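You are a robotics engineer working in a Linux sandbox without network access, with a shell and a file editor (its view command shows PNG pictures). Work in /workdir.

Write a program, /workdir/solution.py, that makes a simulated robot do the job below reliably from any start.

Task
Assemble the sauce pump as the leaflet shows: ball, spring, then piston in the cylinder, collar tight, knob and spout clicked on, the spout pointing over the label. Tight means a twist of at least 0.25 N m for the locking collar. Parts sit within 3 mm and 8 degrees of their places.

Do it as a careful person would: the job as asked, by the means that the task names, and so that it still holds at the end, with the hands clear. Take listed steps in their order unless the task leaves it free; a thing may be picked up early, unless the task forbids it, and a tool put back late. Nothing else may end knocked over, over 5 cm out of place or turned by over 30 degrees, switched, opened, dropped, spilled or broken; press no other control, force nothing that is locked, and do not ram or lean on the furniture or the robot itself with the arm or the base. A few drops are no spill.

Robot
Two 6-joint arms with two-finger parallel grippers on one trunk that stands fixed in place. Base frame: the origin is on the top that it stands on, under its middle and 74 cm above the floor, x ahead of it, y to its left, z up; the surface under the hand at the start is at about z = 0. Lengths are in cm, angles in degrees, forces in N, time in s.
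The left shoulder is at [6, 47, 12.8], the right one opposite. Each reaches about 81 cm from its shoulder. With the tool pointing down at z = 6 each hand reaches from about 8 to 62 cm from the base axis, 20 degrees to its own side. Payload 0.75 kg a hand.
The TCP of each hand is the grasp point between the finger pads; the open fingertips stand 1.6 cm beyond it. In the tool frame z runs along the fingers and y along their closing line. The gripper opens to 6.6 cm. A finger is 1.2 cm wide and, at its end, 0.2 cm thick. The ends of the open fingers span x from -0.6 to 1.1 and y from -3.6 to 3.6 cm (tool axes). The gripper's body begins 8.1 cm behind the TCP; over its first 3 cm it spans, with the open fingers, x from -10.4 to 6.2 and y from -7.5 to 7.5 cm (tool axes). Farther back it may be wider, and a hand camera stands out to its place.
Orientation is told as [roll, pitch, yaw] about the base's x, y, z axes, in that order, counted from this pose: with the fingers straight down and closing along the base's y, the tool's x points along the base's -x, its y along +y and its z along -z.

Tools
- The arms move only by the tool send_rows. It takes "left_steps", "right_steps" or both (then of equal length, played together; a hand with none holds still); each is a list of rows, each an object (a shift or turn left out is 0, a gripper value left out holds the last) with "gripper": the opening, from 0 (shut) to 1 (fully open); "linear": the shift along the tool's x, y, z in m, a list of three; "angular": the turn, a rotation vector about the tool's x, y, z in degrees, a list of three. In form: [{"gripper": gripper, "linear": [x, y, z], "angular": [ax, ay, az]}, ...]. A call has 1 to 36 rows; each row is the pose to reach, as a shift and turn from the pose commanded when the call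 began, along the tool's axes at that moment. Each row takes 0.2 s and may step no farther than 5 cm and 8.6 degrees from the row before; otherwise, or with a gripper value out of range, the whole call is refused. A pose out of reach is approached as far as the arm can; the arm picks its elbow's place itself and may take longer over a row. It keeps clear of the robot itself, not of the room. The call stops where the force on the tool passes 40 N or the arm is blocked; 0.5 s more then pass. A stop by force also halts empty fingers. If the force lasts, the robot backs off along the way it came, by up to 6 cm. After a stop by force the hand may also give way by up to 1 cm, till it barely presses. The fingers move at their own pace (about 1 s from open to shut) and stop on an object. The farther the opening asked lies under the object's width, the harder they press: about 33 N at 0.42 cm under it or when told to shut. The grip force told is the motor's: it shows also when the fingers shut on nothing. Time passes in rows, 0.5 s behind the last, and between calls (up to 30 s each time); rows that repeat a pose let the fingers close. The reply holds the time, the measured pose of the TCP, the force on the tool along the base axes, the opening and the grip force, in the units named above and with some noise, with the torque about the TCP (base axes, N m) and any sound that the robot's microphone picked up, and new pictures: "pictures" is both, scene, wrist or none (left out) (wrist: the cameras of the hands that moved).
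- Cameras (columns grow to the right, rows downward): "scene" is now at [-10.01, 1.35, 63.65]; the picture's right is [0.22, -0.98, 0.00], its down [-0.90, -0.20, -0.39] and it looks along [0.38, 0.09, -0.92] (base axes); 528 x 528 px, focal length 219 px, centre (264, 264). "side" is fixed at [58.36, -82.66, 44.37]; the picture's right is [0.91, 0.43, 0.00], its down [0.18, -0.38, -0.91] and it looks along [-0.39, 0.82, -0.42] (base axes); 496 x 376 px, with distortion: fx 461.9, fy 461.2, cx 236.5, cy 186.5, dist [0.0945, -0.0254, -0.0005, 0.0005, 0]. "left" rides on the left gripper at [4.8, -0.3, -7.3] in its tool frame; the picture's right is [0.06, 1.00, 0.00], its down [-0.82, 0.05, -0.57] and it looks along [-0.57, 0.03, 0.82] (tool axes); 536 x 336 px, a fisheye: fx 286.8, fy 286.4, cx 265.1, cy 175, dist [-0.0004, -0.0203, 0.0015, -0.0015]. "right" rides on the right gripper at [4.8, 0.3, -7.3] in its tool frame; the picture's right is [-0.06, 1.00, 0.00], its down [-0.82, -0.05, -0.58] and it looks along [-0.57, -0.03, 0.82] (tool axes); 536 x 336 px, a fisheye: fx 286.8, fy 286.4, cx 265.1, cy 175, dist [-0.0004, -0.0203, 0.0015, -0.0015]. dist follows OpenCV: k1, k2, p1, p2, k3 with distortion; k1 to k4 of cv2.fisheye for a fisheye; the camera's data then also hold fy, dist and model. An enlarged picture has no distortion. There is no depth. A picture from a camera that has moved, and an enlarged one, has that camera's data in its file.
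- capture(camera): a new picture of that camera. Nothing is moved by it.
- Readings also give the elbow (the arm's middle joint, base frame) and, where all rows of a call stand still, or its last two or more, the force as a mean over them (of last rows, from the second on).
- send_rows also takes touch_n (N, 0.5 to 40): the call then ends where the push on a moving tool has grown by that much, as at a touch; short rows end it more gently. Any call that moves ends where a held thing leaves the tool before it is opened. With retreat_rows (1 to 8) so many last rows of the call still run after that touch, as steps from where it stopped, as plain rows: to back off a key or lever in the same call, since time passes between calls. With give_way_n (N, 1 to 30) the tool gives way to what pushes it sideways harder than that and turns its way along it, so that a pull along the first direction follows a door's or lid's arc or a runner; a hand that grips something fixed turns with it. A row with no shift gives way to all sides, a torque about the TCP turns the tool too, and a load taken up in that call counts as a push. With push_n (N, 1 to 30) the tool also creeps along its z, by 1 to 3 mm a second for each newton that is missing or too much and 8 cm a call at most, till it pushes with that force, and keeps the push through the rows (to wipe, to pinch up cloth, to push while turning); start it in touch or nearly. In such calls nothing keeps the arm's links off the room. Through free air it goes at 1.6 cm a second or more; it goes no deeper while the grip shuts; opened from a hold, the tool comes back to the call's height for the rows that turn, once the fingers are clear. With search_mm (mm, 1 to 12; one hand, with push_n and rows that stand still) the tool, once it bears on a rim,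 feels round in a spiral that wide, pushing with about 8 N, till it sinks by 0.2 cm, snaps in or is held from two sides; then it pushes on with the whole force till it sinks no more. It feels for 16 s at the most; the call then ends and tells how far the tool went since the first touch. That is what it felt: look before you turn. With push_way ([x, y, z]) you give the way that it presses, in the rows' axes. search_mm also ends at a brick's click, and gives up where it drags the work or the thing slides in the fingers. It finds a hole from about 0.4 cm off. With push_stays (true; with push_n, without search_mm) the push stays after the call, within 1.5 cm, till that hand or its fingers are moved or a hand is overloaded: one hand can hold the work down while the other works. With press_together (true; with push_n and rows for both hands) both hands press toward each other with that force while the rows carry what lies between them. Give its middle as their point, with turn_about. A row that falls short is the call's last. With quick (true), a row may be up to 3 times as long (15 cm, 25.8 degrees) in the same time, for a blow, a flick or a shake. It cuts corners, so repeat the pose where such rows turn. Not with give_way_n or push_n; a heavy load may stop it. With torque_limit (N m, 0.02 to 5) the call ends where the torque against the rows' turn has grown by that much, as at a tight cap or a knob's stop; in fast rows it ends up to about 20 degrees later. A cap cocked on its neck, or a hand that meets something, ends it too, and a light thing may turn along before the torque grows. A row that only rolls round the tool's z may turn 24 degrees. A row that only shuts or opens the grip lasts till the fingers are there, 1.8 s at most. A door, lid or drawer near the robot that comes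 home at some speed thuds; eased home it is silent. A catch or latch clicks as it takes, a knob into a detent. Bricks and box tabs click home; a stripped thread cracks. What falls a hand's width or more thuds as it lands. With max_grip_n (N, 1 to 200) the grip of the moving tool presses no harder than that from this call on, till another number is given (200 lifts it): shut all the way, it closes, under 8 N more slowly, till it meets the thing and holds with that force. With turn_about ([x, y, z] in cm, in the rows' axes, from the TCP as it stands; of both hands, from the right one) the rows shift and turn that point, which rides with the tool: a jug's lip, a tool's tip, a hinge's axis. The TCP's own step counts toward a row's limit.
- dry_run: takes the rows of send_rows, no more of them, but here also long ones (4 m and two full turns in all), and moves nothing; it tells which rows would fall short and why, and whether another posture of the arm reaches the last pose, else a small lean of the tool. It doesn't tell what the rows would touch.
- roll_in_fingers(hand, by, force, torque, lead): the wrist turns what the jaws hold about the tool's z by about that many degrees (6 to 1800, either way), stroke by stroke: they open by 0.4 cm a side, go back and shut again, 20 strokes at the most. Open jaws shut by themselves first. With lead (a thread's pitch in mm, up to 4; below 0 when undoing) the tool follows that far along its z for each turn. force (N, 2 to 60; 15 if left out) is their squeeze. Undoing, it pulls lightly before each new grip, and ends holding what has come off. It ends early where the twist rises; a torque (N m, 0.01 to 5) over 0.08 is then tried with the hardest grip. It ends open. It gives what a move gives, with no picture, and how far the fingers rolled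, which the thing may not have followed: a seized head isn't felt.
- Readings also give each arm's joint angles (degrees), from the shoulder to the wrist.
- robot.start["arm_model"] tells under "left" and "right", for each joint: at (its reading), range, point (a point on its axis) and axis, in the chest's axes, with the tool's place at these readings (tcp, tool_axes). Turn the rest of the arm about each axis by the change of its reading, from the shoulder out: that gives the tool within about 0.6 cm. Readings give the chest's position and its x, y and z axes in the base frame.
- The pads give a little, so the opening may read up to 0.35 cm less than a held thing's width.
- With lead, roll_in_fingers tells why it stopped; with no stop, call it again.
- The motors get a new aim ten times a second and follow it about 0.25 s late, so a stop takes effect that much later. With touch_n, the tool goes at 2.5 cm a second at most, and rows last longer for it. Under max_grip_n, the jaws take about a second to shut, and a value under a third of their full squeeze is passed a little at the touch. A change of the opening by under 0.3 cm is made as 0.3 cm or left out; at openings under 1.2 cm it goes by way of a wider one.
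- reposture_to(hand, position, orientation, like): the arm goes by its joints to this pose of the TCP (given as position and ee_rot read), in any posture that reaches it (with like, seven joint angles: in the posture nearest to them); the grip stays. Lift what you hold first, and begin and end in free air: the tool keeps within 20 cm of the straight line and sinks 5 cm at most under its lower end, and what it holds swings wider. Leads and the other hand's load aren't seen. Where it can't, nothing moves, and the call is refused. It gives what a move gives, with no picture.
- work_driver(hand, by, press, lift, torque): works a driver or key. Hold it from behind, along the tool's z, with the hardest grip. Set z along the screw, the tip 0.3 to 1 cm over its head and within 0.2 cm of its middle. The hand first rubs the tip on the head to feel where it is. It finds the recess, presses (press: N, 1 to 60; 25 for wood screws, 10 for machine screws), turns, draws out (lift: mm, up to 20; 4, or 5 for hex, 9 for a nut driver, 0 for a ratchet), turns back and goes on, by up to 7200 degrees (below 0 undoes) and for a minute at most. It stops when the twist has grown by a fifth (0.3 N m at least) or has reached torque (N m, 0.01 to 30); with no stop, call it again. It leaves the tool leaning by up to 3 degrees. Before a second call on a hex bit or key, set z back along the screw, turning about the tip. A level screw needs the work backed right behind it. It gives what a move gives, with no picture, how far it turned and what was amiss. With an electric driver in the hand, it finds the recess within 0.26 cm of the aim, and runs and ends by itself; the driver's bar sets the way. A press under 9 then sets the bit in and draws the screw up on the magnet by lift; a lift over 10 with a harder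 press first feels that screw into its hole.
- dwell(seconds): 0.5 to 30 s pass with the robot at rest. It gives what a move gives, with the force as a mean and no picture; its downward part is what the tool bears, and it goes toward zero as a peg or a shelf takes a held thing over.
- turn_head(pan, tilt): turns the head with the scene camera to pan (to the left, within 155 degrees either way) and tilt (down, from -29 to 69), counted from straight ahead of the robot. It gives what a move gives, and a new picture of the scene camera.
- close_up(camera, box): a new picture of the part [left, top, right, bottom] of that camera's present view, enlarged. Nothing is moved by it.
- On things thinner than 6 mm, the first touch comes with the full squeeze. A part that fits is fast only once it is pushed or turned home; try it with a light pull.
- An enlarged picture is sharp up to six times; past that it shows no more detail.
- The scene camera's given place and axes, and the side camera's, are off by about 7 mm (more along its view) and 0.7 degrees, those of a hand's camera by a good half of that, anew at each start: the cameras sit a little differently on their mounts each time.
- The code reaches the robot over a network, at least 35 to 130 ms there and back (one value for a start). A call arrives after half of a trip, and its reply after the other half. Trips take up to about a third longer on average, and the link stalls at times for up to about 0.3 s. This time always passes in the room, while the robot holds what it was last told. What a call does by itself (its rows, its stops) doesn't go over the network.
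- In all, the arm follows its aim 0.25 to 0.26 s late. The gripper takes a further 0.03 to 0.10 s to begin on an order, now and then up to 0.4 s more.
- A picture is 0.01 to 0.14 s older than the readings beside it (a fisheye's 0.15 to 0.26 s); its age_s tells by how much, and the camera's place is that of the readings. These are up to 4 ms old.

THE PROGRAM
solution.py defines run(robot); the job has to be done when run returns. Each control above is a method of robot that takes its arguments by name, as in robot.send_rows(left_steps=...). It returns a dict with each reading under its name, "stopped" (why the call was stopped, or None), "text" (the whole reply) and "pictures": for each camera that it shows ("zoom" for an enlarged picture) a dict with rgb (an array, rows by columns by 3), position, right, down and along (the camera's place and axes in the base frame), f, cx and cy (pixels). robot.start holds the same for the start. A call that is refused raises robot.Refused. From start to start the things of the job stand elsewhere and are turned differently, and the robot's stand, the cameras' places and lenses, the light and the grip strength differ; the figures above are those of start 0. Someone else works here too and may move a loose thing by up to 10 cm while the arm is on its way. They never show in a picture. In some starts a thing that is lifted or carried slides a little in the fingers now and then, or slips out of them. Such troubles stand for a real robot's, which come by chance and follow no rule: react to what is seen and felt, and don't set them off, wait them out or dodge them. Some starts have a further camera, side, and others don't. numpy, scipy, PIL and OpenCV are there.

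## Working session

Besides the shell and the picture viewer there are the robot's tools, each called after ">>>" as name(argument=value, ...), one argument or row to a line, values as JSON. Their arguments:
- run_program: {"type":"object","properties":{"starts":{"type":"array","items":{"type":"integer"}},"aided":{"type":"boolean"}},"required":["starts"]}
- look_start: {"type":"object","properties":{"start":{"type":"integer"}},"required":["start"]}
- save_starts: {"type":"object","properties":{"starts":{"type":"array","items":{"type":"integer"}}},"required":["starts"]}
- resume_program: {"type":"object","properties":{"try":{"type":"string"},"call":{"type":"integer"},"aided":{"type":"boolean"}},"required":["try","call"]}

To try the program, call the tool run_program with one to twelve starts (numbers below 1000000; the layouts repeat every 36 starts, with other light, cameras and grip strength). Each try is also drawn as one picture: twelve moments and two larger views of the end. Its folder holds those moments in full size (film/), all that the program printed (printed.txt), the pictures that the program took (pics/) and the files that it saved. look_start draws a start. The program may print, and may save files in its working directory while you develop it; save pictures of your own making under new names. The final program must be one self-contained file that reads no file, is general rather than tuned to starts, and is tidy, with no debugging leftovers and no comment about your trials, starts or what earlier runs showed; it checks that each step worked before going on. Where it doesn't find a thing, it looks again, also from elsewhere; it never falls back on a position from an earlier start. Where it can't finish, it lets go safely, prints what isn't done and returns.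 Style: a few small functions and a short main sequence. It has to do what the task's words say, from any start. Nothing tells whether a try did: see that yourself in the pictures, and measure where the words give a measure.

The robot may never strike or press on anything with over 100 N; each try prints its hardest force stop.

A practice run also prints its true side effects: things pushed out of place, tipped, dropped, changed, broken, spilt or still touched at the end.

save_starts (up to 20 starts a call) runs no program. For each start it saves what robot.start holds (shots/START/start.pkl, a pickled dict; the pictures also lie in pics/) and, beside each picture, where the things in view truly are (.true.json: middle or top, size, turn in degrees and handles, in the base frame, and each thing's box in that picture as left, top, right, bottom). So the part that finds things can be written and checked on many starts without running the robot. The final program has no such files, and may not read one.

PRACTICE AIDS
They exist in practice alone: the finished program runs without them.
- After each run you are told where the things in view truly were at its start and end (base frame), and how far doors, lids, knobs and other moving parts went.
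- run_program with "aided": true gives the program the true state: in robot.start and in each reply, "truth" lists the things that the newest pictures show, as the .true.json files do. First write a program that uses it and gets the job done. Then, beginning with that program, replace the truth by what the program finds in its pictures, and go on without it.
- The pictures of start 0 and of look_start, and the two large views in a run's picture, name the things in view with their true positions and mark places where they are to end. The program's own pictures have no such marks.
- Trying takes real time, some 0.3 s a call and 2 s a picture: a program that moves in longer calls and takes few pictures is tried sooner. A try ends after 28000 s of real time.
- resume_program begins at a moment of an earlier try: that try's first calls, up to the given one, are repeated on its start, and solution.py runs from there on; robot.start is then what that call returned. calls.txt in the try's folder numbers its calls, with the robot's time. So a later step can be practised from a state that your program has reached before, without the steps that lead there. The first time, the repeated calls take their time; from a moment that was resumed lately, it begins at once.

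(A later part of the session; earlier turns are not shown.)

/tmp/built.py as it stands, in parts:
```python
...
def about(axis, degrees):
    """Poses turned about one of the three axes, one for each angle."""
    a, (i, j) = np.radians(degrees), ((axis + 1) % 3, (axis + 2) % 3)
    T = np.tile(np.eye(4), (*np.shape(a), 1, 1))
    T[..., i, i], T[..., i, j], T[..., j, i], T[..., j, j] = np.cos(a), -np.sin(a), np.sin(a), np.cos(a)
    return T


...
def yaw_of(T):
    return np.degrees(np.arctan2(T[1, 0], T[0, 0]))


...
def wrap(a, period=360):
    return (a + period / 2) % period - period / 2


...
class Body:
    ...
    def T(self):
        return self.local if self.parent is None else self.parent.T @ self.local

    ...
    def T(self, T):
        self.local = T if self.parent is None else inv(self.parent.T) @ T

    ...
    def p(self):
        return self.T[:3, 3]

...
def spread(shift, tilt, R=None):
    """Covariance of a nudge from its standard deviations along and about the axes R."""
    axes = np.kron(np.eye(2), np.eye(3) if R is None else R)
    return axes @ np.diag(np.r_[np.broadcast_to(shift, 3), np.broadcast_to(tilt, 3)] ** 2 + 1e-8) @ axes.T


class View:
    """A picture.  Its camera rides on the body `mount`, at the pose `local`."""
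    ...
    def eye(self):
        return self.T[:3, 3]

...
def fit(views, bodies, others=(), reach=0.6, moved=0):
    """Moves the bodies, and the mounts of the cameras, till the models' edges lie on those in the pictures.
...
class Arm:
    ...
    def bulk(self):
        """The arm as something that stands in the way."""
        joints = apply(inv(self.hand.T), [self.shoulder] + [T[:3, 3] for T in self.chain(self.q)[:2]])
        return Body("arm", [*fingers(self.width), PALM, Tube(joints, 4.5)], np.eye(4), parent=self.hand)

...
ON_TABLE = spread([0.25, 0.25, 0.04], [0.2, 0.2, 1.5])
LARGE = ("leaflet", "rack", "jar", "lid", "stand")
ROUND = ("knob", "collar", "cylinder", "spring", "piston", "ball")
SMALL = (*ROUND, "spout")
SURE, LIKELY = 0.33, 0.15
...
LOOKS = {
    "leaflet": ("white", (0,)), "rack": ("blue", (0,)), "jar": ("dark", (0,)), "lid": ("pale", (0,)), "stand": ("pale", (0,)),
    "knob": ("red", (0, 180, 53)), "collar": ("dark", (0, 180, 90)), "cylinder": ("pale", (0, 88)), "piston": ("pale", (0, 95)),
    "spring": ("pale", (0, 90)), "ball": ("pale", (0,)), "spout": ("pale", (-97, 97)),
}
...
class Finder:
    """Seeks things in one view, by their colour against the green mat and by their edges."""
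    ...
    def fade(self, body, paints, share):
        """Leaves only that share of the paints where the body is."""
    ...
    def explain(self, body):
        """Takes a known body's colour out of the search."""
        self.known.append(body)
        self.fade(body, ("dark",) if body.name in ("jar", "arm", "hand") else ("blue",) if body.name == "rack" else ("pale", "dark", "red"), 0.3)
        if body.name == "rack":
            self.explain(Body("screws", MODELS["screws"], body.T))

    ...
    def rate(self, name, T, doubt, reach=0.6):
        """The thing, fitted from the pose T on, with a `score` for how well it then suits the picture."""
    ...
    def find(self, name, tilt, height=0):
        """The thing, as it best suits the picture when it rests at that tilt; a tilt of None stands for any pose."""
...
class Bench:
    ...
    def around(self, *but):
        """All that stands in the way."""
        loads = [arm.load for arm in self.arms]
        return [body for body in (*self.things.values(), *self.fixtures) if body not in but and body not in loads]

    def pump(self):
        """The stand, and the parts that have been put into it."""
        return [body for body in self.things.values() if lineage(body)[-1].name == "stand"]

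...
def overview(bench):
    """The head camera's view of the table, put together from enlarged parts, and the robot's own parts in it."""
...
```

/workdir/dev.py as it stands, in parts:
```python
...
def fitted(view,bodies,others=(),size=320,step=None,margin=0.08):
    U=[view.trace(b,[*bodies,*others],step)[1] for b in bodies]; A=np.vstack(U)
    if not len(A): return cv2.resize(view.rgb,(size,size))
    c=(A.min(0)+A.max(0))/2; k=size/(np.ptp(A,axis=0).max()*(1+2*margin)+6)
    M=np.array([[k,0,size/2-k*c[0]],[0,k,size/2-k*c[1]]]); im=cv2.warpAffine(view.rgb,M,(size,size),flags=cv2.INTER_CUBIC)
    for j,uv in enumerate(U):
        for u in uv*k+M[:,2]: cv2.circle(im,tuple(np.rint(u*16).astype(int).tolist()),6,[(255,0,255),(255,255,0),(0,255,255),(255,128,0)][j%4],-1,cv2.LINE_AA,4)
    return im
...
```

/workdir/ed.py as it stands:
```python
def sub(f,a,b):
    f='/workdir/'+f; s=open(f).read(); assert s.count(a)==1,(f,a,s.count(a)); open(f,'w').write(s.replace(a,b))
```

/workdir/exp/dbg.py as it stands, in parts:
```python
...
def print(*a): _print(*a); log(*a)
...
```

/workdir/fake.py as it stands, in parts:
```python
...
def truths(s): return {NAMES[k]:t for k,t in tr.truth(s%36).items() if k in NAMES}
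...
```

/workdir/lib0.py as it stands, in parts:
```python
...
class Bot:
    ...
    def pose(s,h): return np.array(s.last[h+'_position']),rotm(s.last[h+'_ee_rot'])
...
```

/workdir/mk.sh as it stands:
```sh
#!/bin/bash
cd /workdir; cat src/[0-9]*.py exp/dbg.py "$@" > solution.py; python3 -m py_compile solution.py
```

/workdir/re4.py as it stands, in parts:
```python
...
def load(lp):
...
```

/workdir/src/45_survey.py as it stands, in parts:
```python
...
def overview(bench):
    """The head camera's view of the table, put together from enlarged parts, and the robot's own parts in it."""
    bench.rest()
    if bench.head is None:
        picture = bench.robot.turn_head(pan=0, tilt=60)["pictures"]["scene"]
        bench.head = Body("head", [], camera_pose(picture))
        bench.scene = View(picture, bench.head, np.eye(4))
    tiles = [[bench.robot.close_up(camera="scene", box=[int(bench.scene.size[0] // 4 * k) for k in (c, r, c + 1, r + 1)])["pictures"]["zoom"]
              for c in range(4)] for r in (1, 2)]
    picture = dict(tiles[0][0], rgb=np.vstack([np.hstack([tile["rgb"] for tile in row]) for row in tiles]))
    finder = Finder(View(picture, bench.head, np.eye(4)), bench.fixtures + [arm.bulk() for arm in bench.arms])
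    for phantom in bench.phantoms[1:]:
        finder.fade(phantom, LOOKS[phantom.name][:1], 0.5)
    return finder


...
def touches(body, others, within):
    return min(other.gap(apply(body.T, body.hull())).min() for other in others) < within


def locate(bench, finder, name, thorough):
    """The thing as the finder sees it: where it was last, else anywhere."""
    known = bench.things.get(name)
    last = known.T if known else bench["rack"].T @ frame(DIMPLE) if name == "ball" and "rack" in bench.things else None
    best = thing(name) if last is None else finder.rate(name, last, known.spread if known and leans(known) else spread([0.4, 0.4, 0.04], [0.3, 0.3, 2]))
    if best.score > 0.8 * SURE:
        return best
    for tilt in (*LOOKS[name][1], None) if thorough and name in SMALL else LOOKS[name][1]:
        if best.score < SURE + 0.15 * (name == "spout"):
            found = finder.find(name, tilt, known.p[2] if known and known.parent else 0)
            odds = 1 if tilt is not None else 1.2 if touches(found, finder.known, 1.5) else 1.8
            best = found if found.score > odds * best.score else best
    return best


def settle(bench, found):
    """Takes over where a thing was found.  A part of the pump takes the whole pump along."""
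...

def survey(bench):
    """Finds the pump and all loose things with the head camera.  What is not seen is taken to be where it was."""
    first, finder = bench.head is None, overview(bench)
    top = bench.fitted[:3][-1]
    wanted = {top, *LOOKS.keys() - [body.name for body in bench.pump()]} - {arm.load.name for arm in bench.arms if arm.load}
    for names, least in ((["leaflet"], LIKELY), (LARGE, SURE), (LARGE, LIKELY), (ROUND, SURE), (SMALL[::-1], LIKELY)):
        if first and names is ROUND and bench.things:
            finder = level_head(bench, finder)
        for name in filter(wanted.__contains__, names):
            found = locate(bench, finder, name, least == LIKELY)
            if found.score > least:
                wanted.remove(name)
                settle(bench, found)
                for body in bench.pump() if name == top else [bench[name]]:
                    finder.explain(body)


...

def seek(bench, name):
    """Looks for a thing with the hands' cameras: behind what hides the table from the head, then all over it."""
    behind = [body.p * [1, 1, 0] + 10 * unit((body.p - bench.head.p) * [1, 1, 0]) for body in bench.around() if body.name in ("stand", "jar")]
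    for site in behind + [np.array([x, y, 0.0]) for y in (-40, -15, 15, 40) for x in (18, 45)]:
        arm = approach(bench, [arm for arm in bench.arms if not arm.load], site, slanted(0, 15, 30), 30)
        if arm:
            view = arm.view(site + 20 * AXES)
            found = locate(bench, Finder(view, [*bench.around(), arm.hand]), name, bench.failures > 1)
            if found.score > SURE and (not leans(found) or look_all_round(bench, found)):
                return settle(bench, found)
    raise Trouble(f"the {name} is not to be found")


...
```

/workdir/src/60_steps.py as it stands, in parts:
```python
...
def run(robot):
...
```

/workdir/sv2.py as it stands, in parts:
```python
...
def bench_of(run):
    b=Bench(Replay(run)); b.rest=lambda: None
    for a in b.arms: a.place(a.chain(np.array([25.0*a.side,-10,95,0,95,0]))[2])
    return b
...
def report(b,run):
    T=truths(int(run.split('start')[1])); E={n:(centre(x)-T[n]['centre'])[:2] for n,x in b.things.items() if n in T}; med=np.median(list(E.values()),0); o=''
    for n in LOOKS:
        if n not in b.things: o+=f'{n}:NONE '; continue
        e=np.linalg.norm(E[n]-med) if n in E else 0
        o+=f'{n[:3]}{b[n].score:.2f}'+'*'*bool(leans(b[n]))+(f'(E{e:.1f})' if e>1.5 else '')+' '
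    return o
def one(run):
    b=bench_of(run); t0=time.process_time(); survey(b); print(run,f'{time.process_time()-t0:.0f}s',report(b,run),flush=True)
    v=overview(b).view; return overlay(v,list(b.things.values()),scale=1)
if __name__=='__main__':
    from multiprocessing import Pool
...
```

```bash
cd /workdir; awk '/== put_in_jar/{f=1} /== put_in_lid/{f=0} f' runs/054_start107/log.txt | grep -vE "^  File|^    [a-z^~]|Traceback|run_path" | cut -c1-190 | grep -vE "travel.travel|park" | head -64
```

```text
== put_in_jar True call 119 pics 28 clock 207.6 cpu 30 jar[39.2, 11.6, 5.7]y85.0t0
  pick lid left seat cost 4.2 w3.74 lean 10 [-19.  -3. 136.  -5.  55. -27.]
    #120 l grip {'max_grip_n': 200} moved[-0.09  0.06  0.07  0.12 -0.19 -0.36] z19.59 F[8.3, -14.2, 2.3] Mz0.11 w5.83
 look15 #125 close_on l ok hand[ 0.02  0.07 -0.06  0.03 -0.24 -0.07] lid:0.59/244[-0.5  -1.25 -0.04]t0/0
    #126 l close_on.move rows3 miss[ 0.08  0.01  0.18 -0.21 -0.18  0.35] p[21.88 38.58  5.9 ] F[0.2, 2.1, 6.3] w5.83
 look16 #127 close_on l ok hand[-0.03 -0.05 -0.02 -0.08  0.02  0.04] lid:0.57/226[-0.5  -1.33 -0.04]t0/0
    #128 l close_on.move rows1 miss[-0.01 -0.03  0.05 -0.32 -0.14  0.19] p[21.59 38.42  4.59] F[0.7, 1.0, 6.1] w5.83
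    #129 l close_on.move rows1 miss[-0.04 -0.04 -0.03  0.08  0.35  0.31] p[21.42 38.39  3.72] F[0.4, 0.3, 6.1] w5.83
    #130 l close_on.move rows1 miss[ 0.01  0.02 -0.06  0.03  0.13 -0.07] p[21.38 38.44  3.19] F[0.7, 0.2, 6.5] w5.83
    #131 l close_on.move rows1 miss[ 0.02 -0.01 -0.03  0.05  0.04 -0.17] p[21.34 38.4   2.93] F[0.8, 0.2, 6.7] w5.83
    #132 l grip {'max_grip_n': 200} moved[-0.12  0.07 -0.1   0.1   0.02 -0.12] z2.83 F[-0.5, 0.7, 4.0] Mz-0.15 w0.0

Trouble: the fingers missed the lid.
    #133 l grip {'max_grip_n': 200} moved[-0.04 -0.03 -0.01  0.08  0.12  0.08] z2.82 F[-0.7, 1.8, 2.9] Mz-0.02 w5.8
    #134 l let_go.move rows4 miss[-0.03 -0.08 -0.02 -0.02  0.24 -0.32] p[22.01 38.47  7.73] F[1.4, -1.5, -7.6] w5.8
    #135 l lift.move rows3 miss[ 0.02  0.03 -0.01  0.    0.02  0.29] p[22.04 38.49 10.72] F[2.1, -0.9, -7.6] w5.8
    #136 r grip {'max_grip_n': 200} moved[-0.44  0.05  0.11 -0.14 -0.06 -0.42] z25.73 F[0.5, 0.2, -0.2] Mz0.0 w6.59
    #137 r let_go.move rows4 miss[ 0.25 -0.12 -0.21 -0.16 -0.07  0.13] p[ 27.24 -58.64  30.5 ] F[-7.6, 2.3, -8.8] w6.59
    #138 r lift.move rows3 miss[ 0.12 -0.04 -0.04 -0.06  0.35  0.09] p[ 27.36 -58.68  33.47] F[-7.8, 3.7, -10.3] w6.59
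  survey # 149 leaflet:0.61[-0.4 -1.1 -0.2] rack:0.81 lid:0.61[-0.6 -1.3 -0. ] stand:0.35[-0.7 -1.4 -0. ] knob:0.70[-0.8 -1.3 -0.1] collar:0.71[-0.6 -1.3  0. ] cylinder:0.75[-0.7 -1.1 -0. ] 
  pick lid left seat cost 4.1 w3.74 lean 10 [-33.  -1. 135.   6.  56.  22.]
    #150 l grip {'max_grip_n': 200} moved[-0.01  0.07  0.14 -0.06 -0.08  0.1 ] z25.55 F[-5.2, -2.2, -4.2] Mz0.04 w5.8
 look17 #154 close_on l ok hand[-0.06 -0.07 -0.07 -0.01  0.22  0.03] lid:0.55/224[-0.63 -1.59 -0.04]t0/0
    #155 l close_on.move rows3 miss[-0.09  0.05 -0.    0.1  -0.17 -0.35] p[21.25 36.75  5.71] F[0.8, 0.1, 6.0] w5.8
 look18 #156 close_on l ok hand[ 0.04 -0.12 -0.03 -0.14 -0.12 -0.01] lid:0.54/205[-0.56 -1.57 -0.05]t0/0
    #157 l close_on.move rows1 miss[ 0.    0.1   0.19 -0.03  0.03 -0.5 ] p[21.3  37.    4.72] F[-2.1, -1.4, 13.2] w5.76
   ! 158 send_rows {'stopped': 'stopped in row 1 (left hand): the force on the tool passed its limit at 52 N (the readings are from after the stop)'}
    #158 l close_on.move rows1 miss[ 0.12 -0.09  0.91 -0.1  -0.59  1.11] p[21.35 36.94  4.65] F[-3.7, -3.2, 6.9] w5.72

Trouble: the left arm was stopped: stopped in row 1 (left hand): the force on the tool passed its limit at 52 N (the readings are from after the stop); the commanded pose is now the measured
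    #159 l grip {'max_grip_n': 200} moved[ 0.   -0.01  0.02 -0.05  0.08  0.02] z4.67 F[-0.8, -1.3, 2.7] Mz-0.02 w5.76
    #160 l let_go.move rows4 miss[ 0.12 -0.08  0.09 -0.19 -0.21 -0.07] p[21.89 36.1   9.68] F[3.2, -0.2, -8.4] w5.8
    #161 l lift.move rows3 miss[-0.02 -0.01  0.02  0.    0.01 -0.13] p[21.87 36.08 12.71] F[1.9, -1.1, -6.1] w5.8
    #162 r grip {'max_grip_n': 200} moved[-0.13  0.06 -0.12 -0.1   0.03 -0.09] z25.63 F[-0.7, -1.2, 0.8] Mz-0.01 w6.59
    #163 r let_go.move rows4 miss[ 0.2  -0.08 -0.22  0.34  0.58 -0.12] p[ 27.71 -58.64  30.4 ] F[-7.5, 2.1, -10.1] w6.59
    #164 r lift.move rows2 miss[ 0.14 -0.02 -0.13  0.29  0.42 -0.02] p[ 27.85 -58.66  33.27] F[-7.6, 3.4, -11.2] w6.59
  survey # 175 leaflet:0.62[-0.3 -1.1 -0.3] rack:0.81 lid:0.61[-0.7 -1.3 -0. ] stand:0.35[-0.7 -1.4 -0. ] knob:0.71[-0.8 -1.3 -0.1] collar:0.72[-0.6 -1.3  0. ] cylinder:0.74[-0.7 -1.1 -0. ] 
  pick lid left seat cost 5.7 w3.74 lean 10 [-21.  -3. 136.  -7.  55. 146.]
    #176 l grip {'max_grip_n': 200} moved[ 0.02  0.07  0.09  0.01 -0.1   0.1 ] z25.36 F[-4.4, -3.7, -3.6] Mz-0.02 w5.8
 look19 #180 close_on l ok hand[-0.13  0.02 -0.11  0.4   0.01 -0.05] lid:0.58/207[-1.01 -1.5  -0.04]t0/0
    #181 l close_on.move rows3 miss[ 0.12  0.12  0.08 -0.02 -0.41 -0.42] p[21.17 37.74  5.87] F[-1.2, 2.0, 5.6] w5.8
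    #182 l close_on.move rows1 miss[-0.    0.03 -0.12 -0.04 -0.   -0.14] p[21.05 37.65  5.68] F[-0.7, 1.1, 6.0] w5.8
 look20 #183 close_on l ok hand[-0.13 -0.15  0.   -0.04  0.1  -0.03] lid:0.55/186[-1.08 -1.52 -0.03]t0/0
    #184 l close_on.move rows1 miss[ 0.08  0.13  0.04 -0.09  0.   -0.06] p[20.85 37.67  4.66] F[1.0, 1.8, 6.1] w5.8
    #185 l close_on.move rows1 miss[ 0.09  0.03 -0.11 -0.09  0.   -0.16] p[20.86 37.57  4.5 ] F[0.7, 1.4, 5.5] w5.8
    #186 l close_on.move rows1 miss[-0.   -0.08  0.02 -0.07  0.21  0.23] p[20.64 37.42  3.84] F[0.5, 1.5, 7.0] w5.8
    #187 l close_on.move rows1 miss[-0.05 -0.01 -0.06 -0.05  0.11  0.02] p[20.51 37.48  3.27] F[1.1, 1.3, 6.1] w5.8
    #188 l close_on.move rows1 miss[-0.01 -0.01 -0.02  0.04  0.14 -0.09] p[20.5  37.46  3.01] F[1.0, 1.1, 6.2] w5.8
    #189 l grip {'max_grip_n': 200} moved[-0.05  0.06 -0.1   0.15 -0.16 -0.22] z2.92 F[0.6, 0.6, 3.0] Mz-0.12 w0.0

Trouble: the fingers missed the lid.
    #190 l grip {'max_grip_n': 200} moved[-0.04 -0.04 -0.02  0.07  0.12 -0.02] z2.90 F[0.4, 2.8, 3.7] Mz-0.05 w5.83
    #191 l let_go.move rows4 miss[-0.06 -0.01 -0.06 -0.05  0.51  0.32] p[21.18 37.65  7.76] F[1.7, -1.3, -8.4] w5.83
    #192 l lift.move rows3 miss[ 0.05 -0.01  0.03 -0.   -0.    0.12] p[21.22 37.64 10.79] F[2.1, -1.4, -8.1] w5.83
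    #193 r grip {'max_grip_n': 200} moved[-0.11  0.08 -0.08  0.11 -0.26 -0.09] z25.61 F[3.0, -1.3, 1.8] Mz-0.02 w6.59
    #194 r let_go.move rows4 miss[-0.04 -0.04 -0.09  0.16  0.44 -0.22] p[ 27.53 -58.55  30.51] F[-8.0, 3.3, -9.6] w6.59
    #195 r lift.move rows3 miss[ 0.02  0.03 -0.   -0.04 -0.09 -0.1 ] p[ 27.56 -58.52  33.51] F[-8.1, 2.3, -11.1] w6.59
  survey # 207 leaflet:0.62[-0.3 -1.1 -0.3] rack:0.81 lid:0.74[-0.7 -1.2 -0. ] stand:0.35[-0.7 -1.4 -0. ] knob:0.70[-0.8 -1.3 -0.1] collar:0.71[-0.6 -1.3  0. ] cylinder:0.75[-0.7 -1.1 -0. ] 
  pick lid left seat cost 3.2 w3.74 lean 0 [-26.  -1. 134.   0.  47. -78.]
    #208 l grip {'max_grip_n': 200} moved[ 0.06  0.08  0.13  0.04 -0.09  0.2 ] z25.56 F[-3.4, -2.2, -3.4] Mz-0.05 w5.83
 look21 #213 close_on l ok hand[-0.02  0.01 -0.02 -0.07 -0.18 -0.04] lid:0.72/230[-0.65 -1.15 -0.04]t0/0
    #214 l close_on.move rows3 miss[ 0.07 -0.14  0.06 -0.24 -0.33  0.03] p[24.63 36.19  5.86] F[0.9, -0.5, 6.0] w5.83
    #215 l close_on.move rows1 miss[ 0.   -0.01 -0.06  0.09 -0.08  0.03] p[24.56 36.32  5.74] F[-1.7, -0.2, 3.0] w5.83
 look22 #216 close_on l ok hand[-0.03  0.06 -0.03 -0.09 -0.17  0.01] lid:0.69/211[-0.61 -1.07 -0.04]t0/0
```

```bash
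cd /workdir && cat > lid.py <<'EOF'
from sv2 import *
def prep(run):
    b=bench_of(run); f=overview(b); T=truths(int(run.split('start')[1]))
    for n in ('leaflet','rack','jar'):
        x=f.find(n,0); f.explain(x)
    x=f.find('lid',0); y=f.rate('lid',x.T@about(2,180),ON_TABLE); dy=wrap(yaw_of(x.T)-T['lid']['yaw'])
    return f'{(x.score-y.score)/x.score*(1 if abs(dy)<90 else -1):.3f} {run} dy{dy:.0f} s{x.score:.2f} {y.score:.2f} m{x.match:.2f} {y.match:.2f}'
def safe(r):
    try: return prep(r)
    except (IndexError,StopIteration): return None
if __name__=='__main__':
    from multiprocessing import Pool
    runs=sys.argv[1:] or [r for r in sorted(os.listdir('runs')) if r[:3]>='040']
    for o in Pool(2).imap(safe,runs):
        if o: print(o,flush=True)
EOF
export OMP_NUM_THREADS=1; python lid.py > lid.out; wc -l lid.out; sort -n lid.out | awk 'NR<8||NR%20==0'; grep -E "dy-?1[0-9][0-9]" lid.out
```

```text
114 lid.out
0.003 054_start107 dy180 s0.43 0.43 m0.43 0.43
0.089 044_start18 dy1 s0.38 0.34 m0.38 0.34
0.103 052_start78 dy-0 s0.58 0.52 m0.58 0.52
0.109 048_start36 dy-0 s0.39 0.35 m0.39 0.35
0.119 053_start102 dy-0 s0.63 0.55 m0.63 0.55
0.120 045_start23 dy-1 s0.60 0.53 m0.60 0.53
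0.125 051_start86 dy-1 s0.51 0.45 m0.56 0.48
0.154 053_start96 dy-1 s0.72 0.61 m0.72 0.61
0.172 044_start12 dy-0 s0.73 0.60 m0.73 0.60
0.186 052_start75 dy1 s0.74 0.61 m0.75 0.61
0.202 051_start71 dy-1 s0.77 0.62 m0.77 0.62
0.274 051_start87 dy1 s0.47 0.34 m0.47 0.34
0.003 054_start107 dy180 s0.43 0.43 m0.43 0.43
```

```bash
cd /workdir && python - <<'EOF'
from ed import sub
s=open('src/45_survey.py').read()
a=s.index('def survey(bench):'); b=s.index('def seek(bench, name):')
s=s[:a]+'''def take_stock(bench, view, rounds):
    """Locates things in the head's view, in rounds that each accept a least score.  What is not seen is taken to be where it was."""
    finder, top = Finder(view, bench.fixtures + [arm.bulk() for arm in bench.arms]), bench.fitted[:3][-1]
    for phantom in bench.phantoms[1:]:
        finder.fade(phantom, LOOKS[phantom.name][:1], 0.5)
    wanted = {top, *LOOKS.keys() - [body.name for body in bench.pump()]} - {arm.load.name for arm in bench.arms if arm.load}
    for names, least in rounds:
        for name in filter(wanted.__contains__, names):
            found = locate(bench, finder, name, least == LIKELY)
            if found.score > least:
                wanted.remove(name)
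                settle(bench, found)
                for body in bench.pump() if name == top else [bench[name]]:
                    finder.explain(body)


def level_head(bench, view):
    """Corrects the head camera's pose, so that the things found so far stand flat on the table."""
    things, bench.head.spread = list(bench.things.values()), spread(0.9, 0.7)
    for body in things:
        body.spread = spread([1, 1, 0.04], [0.2, 0.2, 2])
    fit([view], things)
    for body in things:
        body.spread = ON_TABLE
    bench.head.spread = None


def survey(bench):
    """Finds the pump and all loose things with the head camera."""
    first, view = bench.head is None, overview(bench)
    large = [(["leaflet"], LIKELY), (LARGE, SURE), (LARGE, LIKELY)]
    if first:
        take_stock(bench, view, large)
    if first and bench.things:
        level_head(bench, view)
    take_stock(bench, view, large + [(ROUND, SURE), (SMALL[::-1], LIKELY)])


'''+s[b:]
open('src/45_survey.py','w').write(s)
sub('src/45_survey.py','''    finder = Finder(View(picture, bench.head, np.eye(4)), bench.fixtures + [arm.bulk() for arm in bench.arms])
    for phantom in bench.phantoms[1:]:
        finder.fade(phantom, LOOKS[phantom.name][:1], 0.5)
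    return finder
''','''    return View(picture, bench.head, np.eye(4))
''')
sub('src/45_survey.py','''put together from enlarged parts, and the robot's own parts in it."""''','''put together from enlarged parts."""''')
sub('src/45_survey.py','''    if best.score > 0.8 * SURE:
        return best
    for tilt in (*LOOKS[name][1], None) if thorough and name in SMALL else LOOKS[name][1]:
        if best.score < SURE + 0.15 * (name == "spout"):
            found = finder.find(name, tilt, known.p[2] if known and known.parent else 0)
            odds = 1 if tilt is not None else 1.2 if touches(found, finder.known, 1.5) else 1.8
            best = found if found.score > odds * best.score else best
    return best
''','''    tilts = () if best.score > 0.8 * SURE else (*LOOKS[name][1], None) if thorough and name in SMALL else LOOKS[name][1]
    for tilt in tilts:
        if best.score < SURE + 0.15 * (name == "spout"):
            found = finder.find(name, tilt, known.p[2] if known and known.parent else 0)
            odds = 1 if tilt is not None else 1.2 if touches(found, finder.known, 1.5) else 1.8
            best = found if found.score > odds * best.score else best
    if name == "lid" and known not in bench.pump():
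        best = max(best, finder.rate(name, best.T @ about(2, 180), ON_TABLE), key=lambda body: body.score)
    return best
''')
sub('src/45_survey.py','''    """The thing as the finder sees it: where it was last, else anywhere."""''','''    """The thing as the finder sees it: where it was last, else anywhere.  A loose lid is tried both ways round."""''')
sub('sv2.py','v=overview(b).view;','v=overview(b);')
sub('sv2.py',"    return o\n","    x=b['lid']; y=Finder(overview(b),[o for o in b.around(x)]); s=[y.rate('lid',x.T@about(2,a),ON_TABLE).score for a in (0,180)]\n    return o+f'flip{(s[0]-s[1])/s[0]:.2f}'+' WRONGWAY'*(abs(wrap(yaw_of(x.T)-T['lid']['yaw']))>90)\n")
EOF
cat > sv3.py <<'EOF'
from sv2 import *
def safe(r):
    try: one(r)
    except (IndexError,StopIteration): pass
if __name__=='__main__':
    from multiprocessing import Pool
    Pool(2).map(safe,sys.argv[1:],1)
EOF
export OMP_NUM_THREADS=1; python sv3.py $(sort -n lid.out | head -16 | cut -d' ' -f2); awk '/== put_in_knob/{f=1} f' runs/054_start110/log.txt | grep -E "look[0-9]+ |survey|all_round|^Trouble:|pick|!" | cut -c1-220 | head -12
```

```text
  all_round #585 spout True views 5 [ 0.21  0.77 -0.02]t97/97
  pick spout right hand cost 19.7 w1.06 lean 7 [ 13.  18. 114.   1.  52.  27.]
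 look54 #589 close_on r ok hand[-0.03 -0.03  0.04  0.05 -0.03 -0.01] spout:0.67/216[ 0.3   0.63 -0.2 ]t97/97
 look55 #591 close_on r ok hand[-0.02 -0.02 -0.    0.01 -0.01 -0.01] spout:0.67/185[ 0.31  0.67 -0.26]t97/97
 look56 #601 hand_over r ok hand[ 0.01  0.1   0.05 -0.   -0.    0.01] spout:0.64/137[-0.65  0.53 -0.07]t45/44
 look57 #608 close_on l ok hand[ 0.17 -0.1  -0.05  0.15 -0.07  0.12] spout:0.76/147[-0.68  0.24 -0.02]t44/44
 look58 #611 close_on l ok hand[ 0.07 -0.14  0.03 -0.08  0.06 -0.05] spout:0.71/146[-0.53  0.45  0.  ]t44/44
 look59 #628 insert l ok hand[ 0.21 -0.12 -0.14 -0.1  -0.01 -0.11] lid:0.80/162[-0.62  0.37  0.11]t1/0 jar:0.53/6[-0.45  0.47  0.07]t0/0 stand:0.51/186[-0.49  0.32 -0.  ]t0/0 spout:0.57/162[-0.68  0.28 -0.02]t12/16
Trouble: the spout sits badly in the fingers.
  survey # 646 leaflet:0.63[ 0.4  0.8 -0.1] rack:0.79 stand:0.60[-0.5  0.3 -0. ]
 look60 #651 set_down l ok hand[ 0.01  0.    0.   -0.    0.    0.  ] spout:0.58/150[-0.59  0.51 -0.55]t2/2
  survey # 671 leaflet:0.63[ 0.4  0.8 -0.1] rack:0.79 stand:0.60[-0.5  0.3 -0. ] spout:0.40[-0.9  0.4 -0. ]multiprocessing.pool.RemoteTraceback: 
"""
Traceback (most recent call last):
  File "/workdir/sv3.py", line 3, in safe
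    try: one(r)
         ~~~^^^
  File "/workdir/sv2.py", line 24, in one
    b=bench_of(run); t0=time.process_time(); survey(b); print(run,f'{time.process_time()-t0:.0f}s',report(b,run),flush=True)
                                                                                                   ~~~~~~^^^^^^^
  File "/workdir/sv2.py", line 22, in report
    return o+f'flip{(s[0]-s[1])/s[0]:.2f}'+' WRONGWAY'*(abs(wrap(yaw_of(x.T)-T['lid']['yaw']))>90)
                                           ~~~~~~~~~~~^^~~~~~~~~~~~~~~~~~~~~~~~~~~~~~~~~~~~~~~~~~~
TypeError: can't multiply sequence by non-int of type 'numpy.bool'
"""

The above exception was the direct cause of the following exception:

Traceback (most recent call last):
  File "/workdir/sv3.py", line 7, in <module>
    Pool(2).map(safe,sys.argv[1:],1)
    ~~~~~~~~~~~^^^^^^^^^^^^^^^^^^^^^
TypeError: can't multiply sequence by non-int of type 'numpy.bool'
```

```bash
cd /workdir && sed -i "s/' WRONGWAY'\*(abs/' WRONGWAY'*int(abs/" sv2.py; export OMP_NUM_THREADS=1; python sv3.py $(sort -n lid.out | head -16 | cut -d' ' -f2)
```

```text
054_start107 19s lea0.61 rac0.81 jar0.60 lid0.75 sta0.35 kno0.71 col0.71 cyl0.74 pis0.68 spr0.79 bal0.60 spo0.61 flip0.22
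052_start78 19s lea0.60 rac0.91 jar0.60 lid0.78 sta0.27 kno0.77 col0.72 cyl0.48 pis0.72 spr0.56 bal0.50 spo0.52 flip0.22
044_start18 38s lea0.60 rac0.85 jar0.52 lid0.78 sta0.36 kno0.78 col0.62 cyl0.58 pis0.66 spr0.49 bal0.41 spo0.37 flip0.21
053_start102 18s lea0.52 rac0.88 jar0.54 lid0.76 sta0.34 kno0.80 col0.68 cyl0.75 pis0.72 spr0.59 bal0.53 spo0.50 flip0.21
048_start36 40s lea0.42(E1.7) rac0.84 jar0.51 lid0.80 sta0.42 kno0.73 col0.73 cyl0.72 pis0.67 spr0.67 bal0.49 spo0.38 flip0.20
045_start23 43s lea0.63 rac0.83 jar0.56 lid0.77 sta0.38 kno0.77 col0.76 cyl0.67 pis0.74 spr0.75 bal0.45 spo0.33 flip0.21
051_start86 37s lea0.43 rac0.77 jar0.52 lid0.61 sta0.41 kno0.74 col0.66 cyl0.76 pis0.62 spr0.64 bal0.58 spo0.43 flip0.12
052_start74 18s lea0.65 rac0.74 jar0.67 lid0.70 sta0.58 kno0.72 col0.60 cyl0.63 pis0.50 spr0.73 bal0.62 spo0.50 flip0.15
051_start90 40s lea0.65 rac0.83 jar0.49 lid0.81 sta0.36 kno0.77 col0.69 cyl0.55 pis0.66 spr0.66 bal0.41 spo0.46 flip0.20
054_start105 30s lea0.44(E1.6) rac0.46 jar0.46 lid0.79 sta0.28 kno0.74 col0.65 cyl0.63 piston:NONE spr0.74 bal0.56 spo0.65 flip0.21
044_start14 38s lea0.39 rac0.82 jar0.45 lid0.73 sta0.41 kno0.74 col0.71 cyl0.72 pis0.58 spr0.55 bal0.43 spo0.36 flip0.18
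041_start8 36s lea0.58 rac0.68 jar0.57 lid0.75 sta0.55 kno0.68 col0.69 cyl0.71 pis0.61 spr0.69 bal0.48 spo0.43*(E3.9) flip0.16
050_start41 45s lea0.66 rac0.69 jar0.46 lid0.73 sta0.47 kno0.74 col0.66 cyl0.30 pis0.64 spr0.67 bal0.45 spo0.36* flip0.13
053_start86 38s lea0.48 rac0.78 jar0.44 lid0.53 sta0.41 kno0.72 col0.66 cyl0.76 pis0.64 spr0.58 bal0.50 spo0.42 flip0.16
044_start19 41s lea0.63 rac0.79 jar0.53 lid0.74 sta0.41 kno0.68 col0.67 cyl0.69 pis0.62 spr0.62 bal0.43 spo0.40 flip0.15
048_start41 46s lea0.61 rac0.69 jar0.46 lid0.73 sta0.44 kno0.73 col0.66 cyl0.29 pis0.65 spr0.68 bal0.47 spo0.39* flip0.14
```

```bash
cd /workdir && export OMP_NUM_THREADS=1; python sv2.py 054_start105; grep -m1 survey runs/054_start105/log.txt; grep -E "survey|piston" runs/054_start105/log.txt | grep -E "survey|close_on|pick" | cut -c1-330 | sed -n 2,6p
```

```text
054_start105 31s lea0.44(E1.6) rac0.46 jar0.46 lid0.79 sta0.28 kno0.74 col0.65 cyl0.63 piston:NONE spr0.74 bal0.56 spo0.65 flip0.21
  survey # 13 leaflet:0.35[ 2.  -1.6 -0.1] rack:0.38 lid:0.39[ 0.9 -0.2 -0. ] jar:0.31[ 1.4 -0.5 -0. ] stand:0.28[ 0.8 -0.6 -0.1] knob:0.74[ 2.  -0.4 -0. ] collar:0.65[1.4 0.1 0. ] cylinder:0.63[ 0.4 -0.7 -0. ] spring:0.74[ 0.8 -0.5 -0.1] piston:0.33[ 8.6 10.5 -3.1] ball:0.57[ 0.6 -0.7  0. ] spout:0.37[ 0.9 -0.9 -0. ]
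  pick piston right hand cost 14.9 w2.1 lean 5 [ 31.  19. 113.   0.  43. -11.]
 look33 #300 close_on r ok hand[ 0.05 -0.07  0.2  -0.14 -0.31  0.67] piston:0.45/113[ 8.62 10.86 -3.08]t95/0 rack:0.96/16
 look34 #302 close_on r FAIL hand[-0.01 -0.03 -0.07  0.    0.   -0.  ] piston:0.41/110[ 8.62 10.86 -3.08]t95/0 rack:0.97/15
  survey # 320 leaflet:0.44[ 2.  -1.6 -0.1] rack:0.49 stand:0.28[ 0.8 -0.6 -0. ] knob:0.71[ 2.  -0.4 -0. ] collar:0.68[1.4 0.1 0. ] spout:0.66[ 0.8 -0.9 -0. ] piston:0.48[ 0.4 -0.8  0. ]
  pick piston right seat cost 2.6 w0.98 lean 0 [ 13. -12. 133.  -0.  59. -38.]
```

View /workdir/v.png

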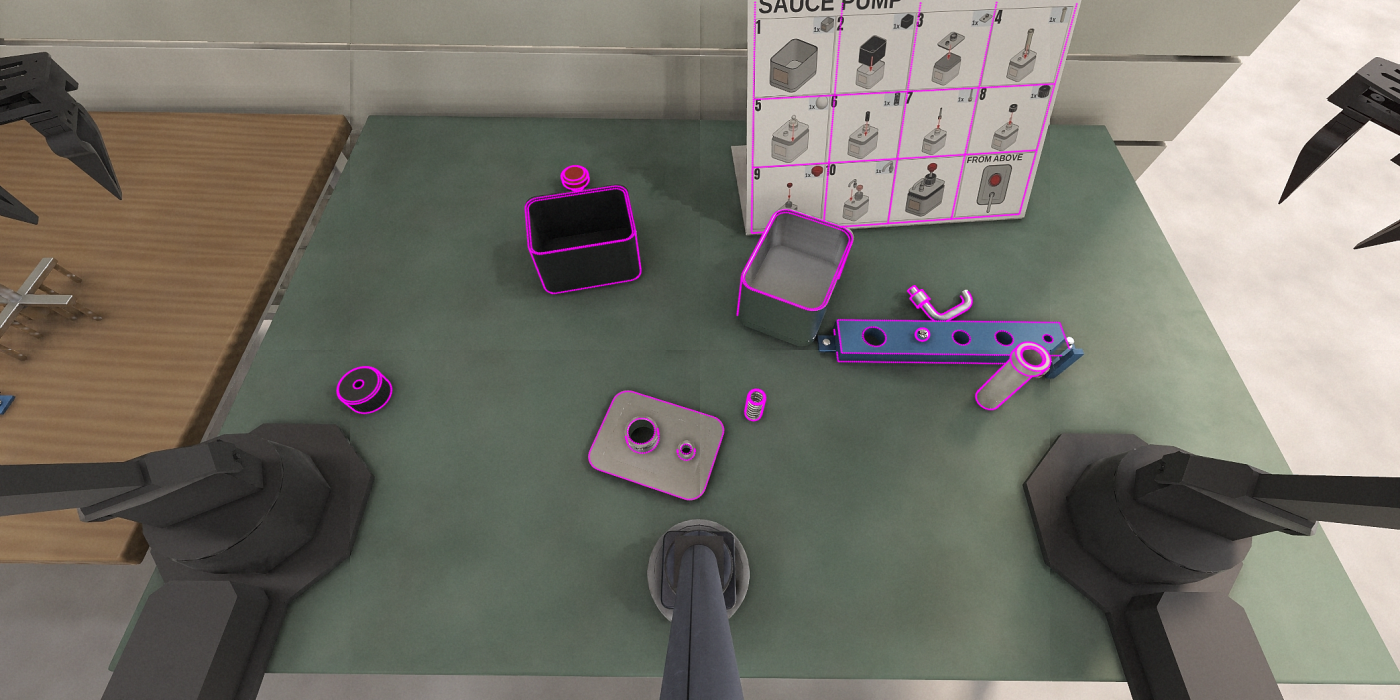

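```bash
cd /workdir && python - <<'EOF'
from ed import sub
sub('src/45_survey.py','''def locate(bench, finder, name, thorough):
    """The thing as the finder sees it: where it was last, else anywhere.  A loose lid is tried both ways round."""
''','''def locate(bench, finder, name, effort):
    """The thing as the finder sees it: where it was last, else anywhere.  A loose lid is tried both ways round.

    With an effort of 0 it is sought upright, with 1 also lying, and with 2 in any pose.
    """
''')
sub('src/45_survey.py','''    tilts = () if best.score > 0.8 * SURE else (*LOOKS[name][1], None) if thorough and name in SMALL else LOOKS[name][1]
    for tilt in tilts:
''','''    tilts = LOOKS[name][1][:None if effort else 1] + (None,) * (effort > 1 and name in SMALL)
    for tilt in () if best.score > 0.8 * SURE else tilts:
''')
sub('src/45_survey.py','name, least == LIKELY)','name, 2 if least == LIKELY else 0)')
sub('src/45_survey.py','name, bench.failures > 1)\n            if found','name, 2 if bench.failures > 1 else 1)\n            if found')
EOF
export OMP_NUM_THREADS=1; python sv3.py 054_start105 054_start107; ./mk.sh
```

```text
054_start107 19s lea0.61 rac0.81 jar0.60 lid0.75 sta0.35 kno0.71 col0.71 cyl0.74 pis0.68 spr0.79 bal0.60 spo0.61 flip0.22
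054_start105 27s lea0.44(E1.6) rac0.46 jar0.46 lid0.79 sta0.28 kno0.74 col0.65 cyl0.63 piston:NONE spr0.74 bal0.56 spo0.65 flip0.21
```

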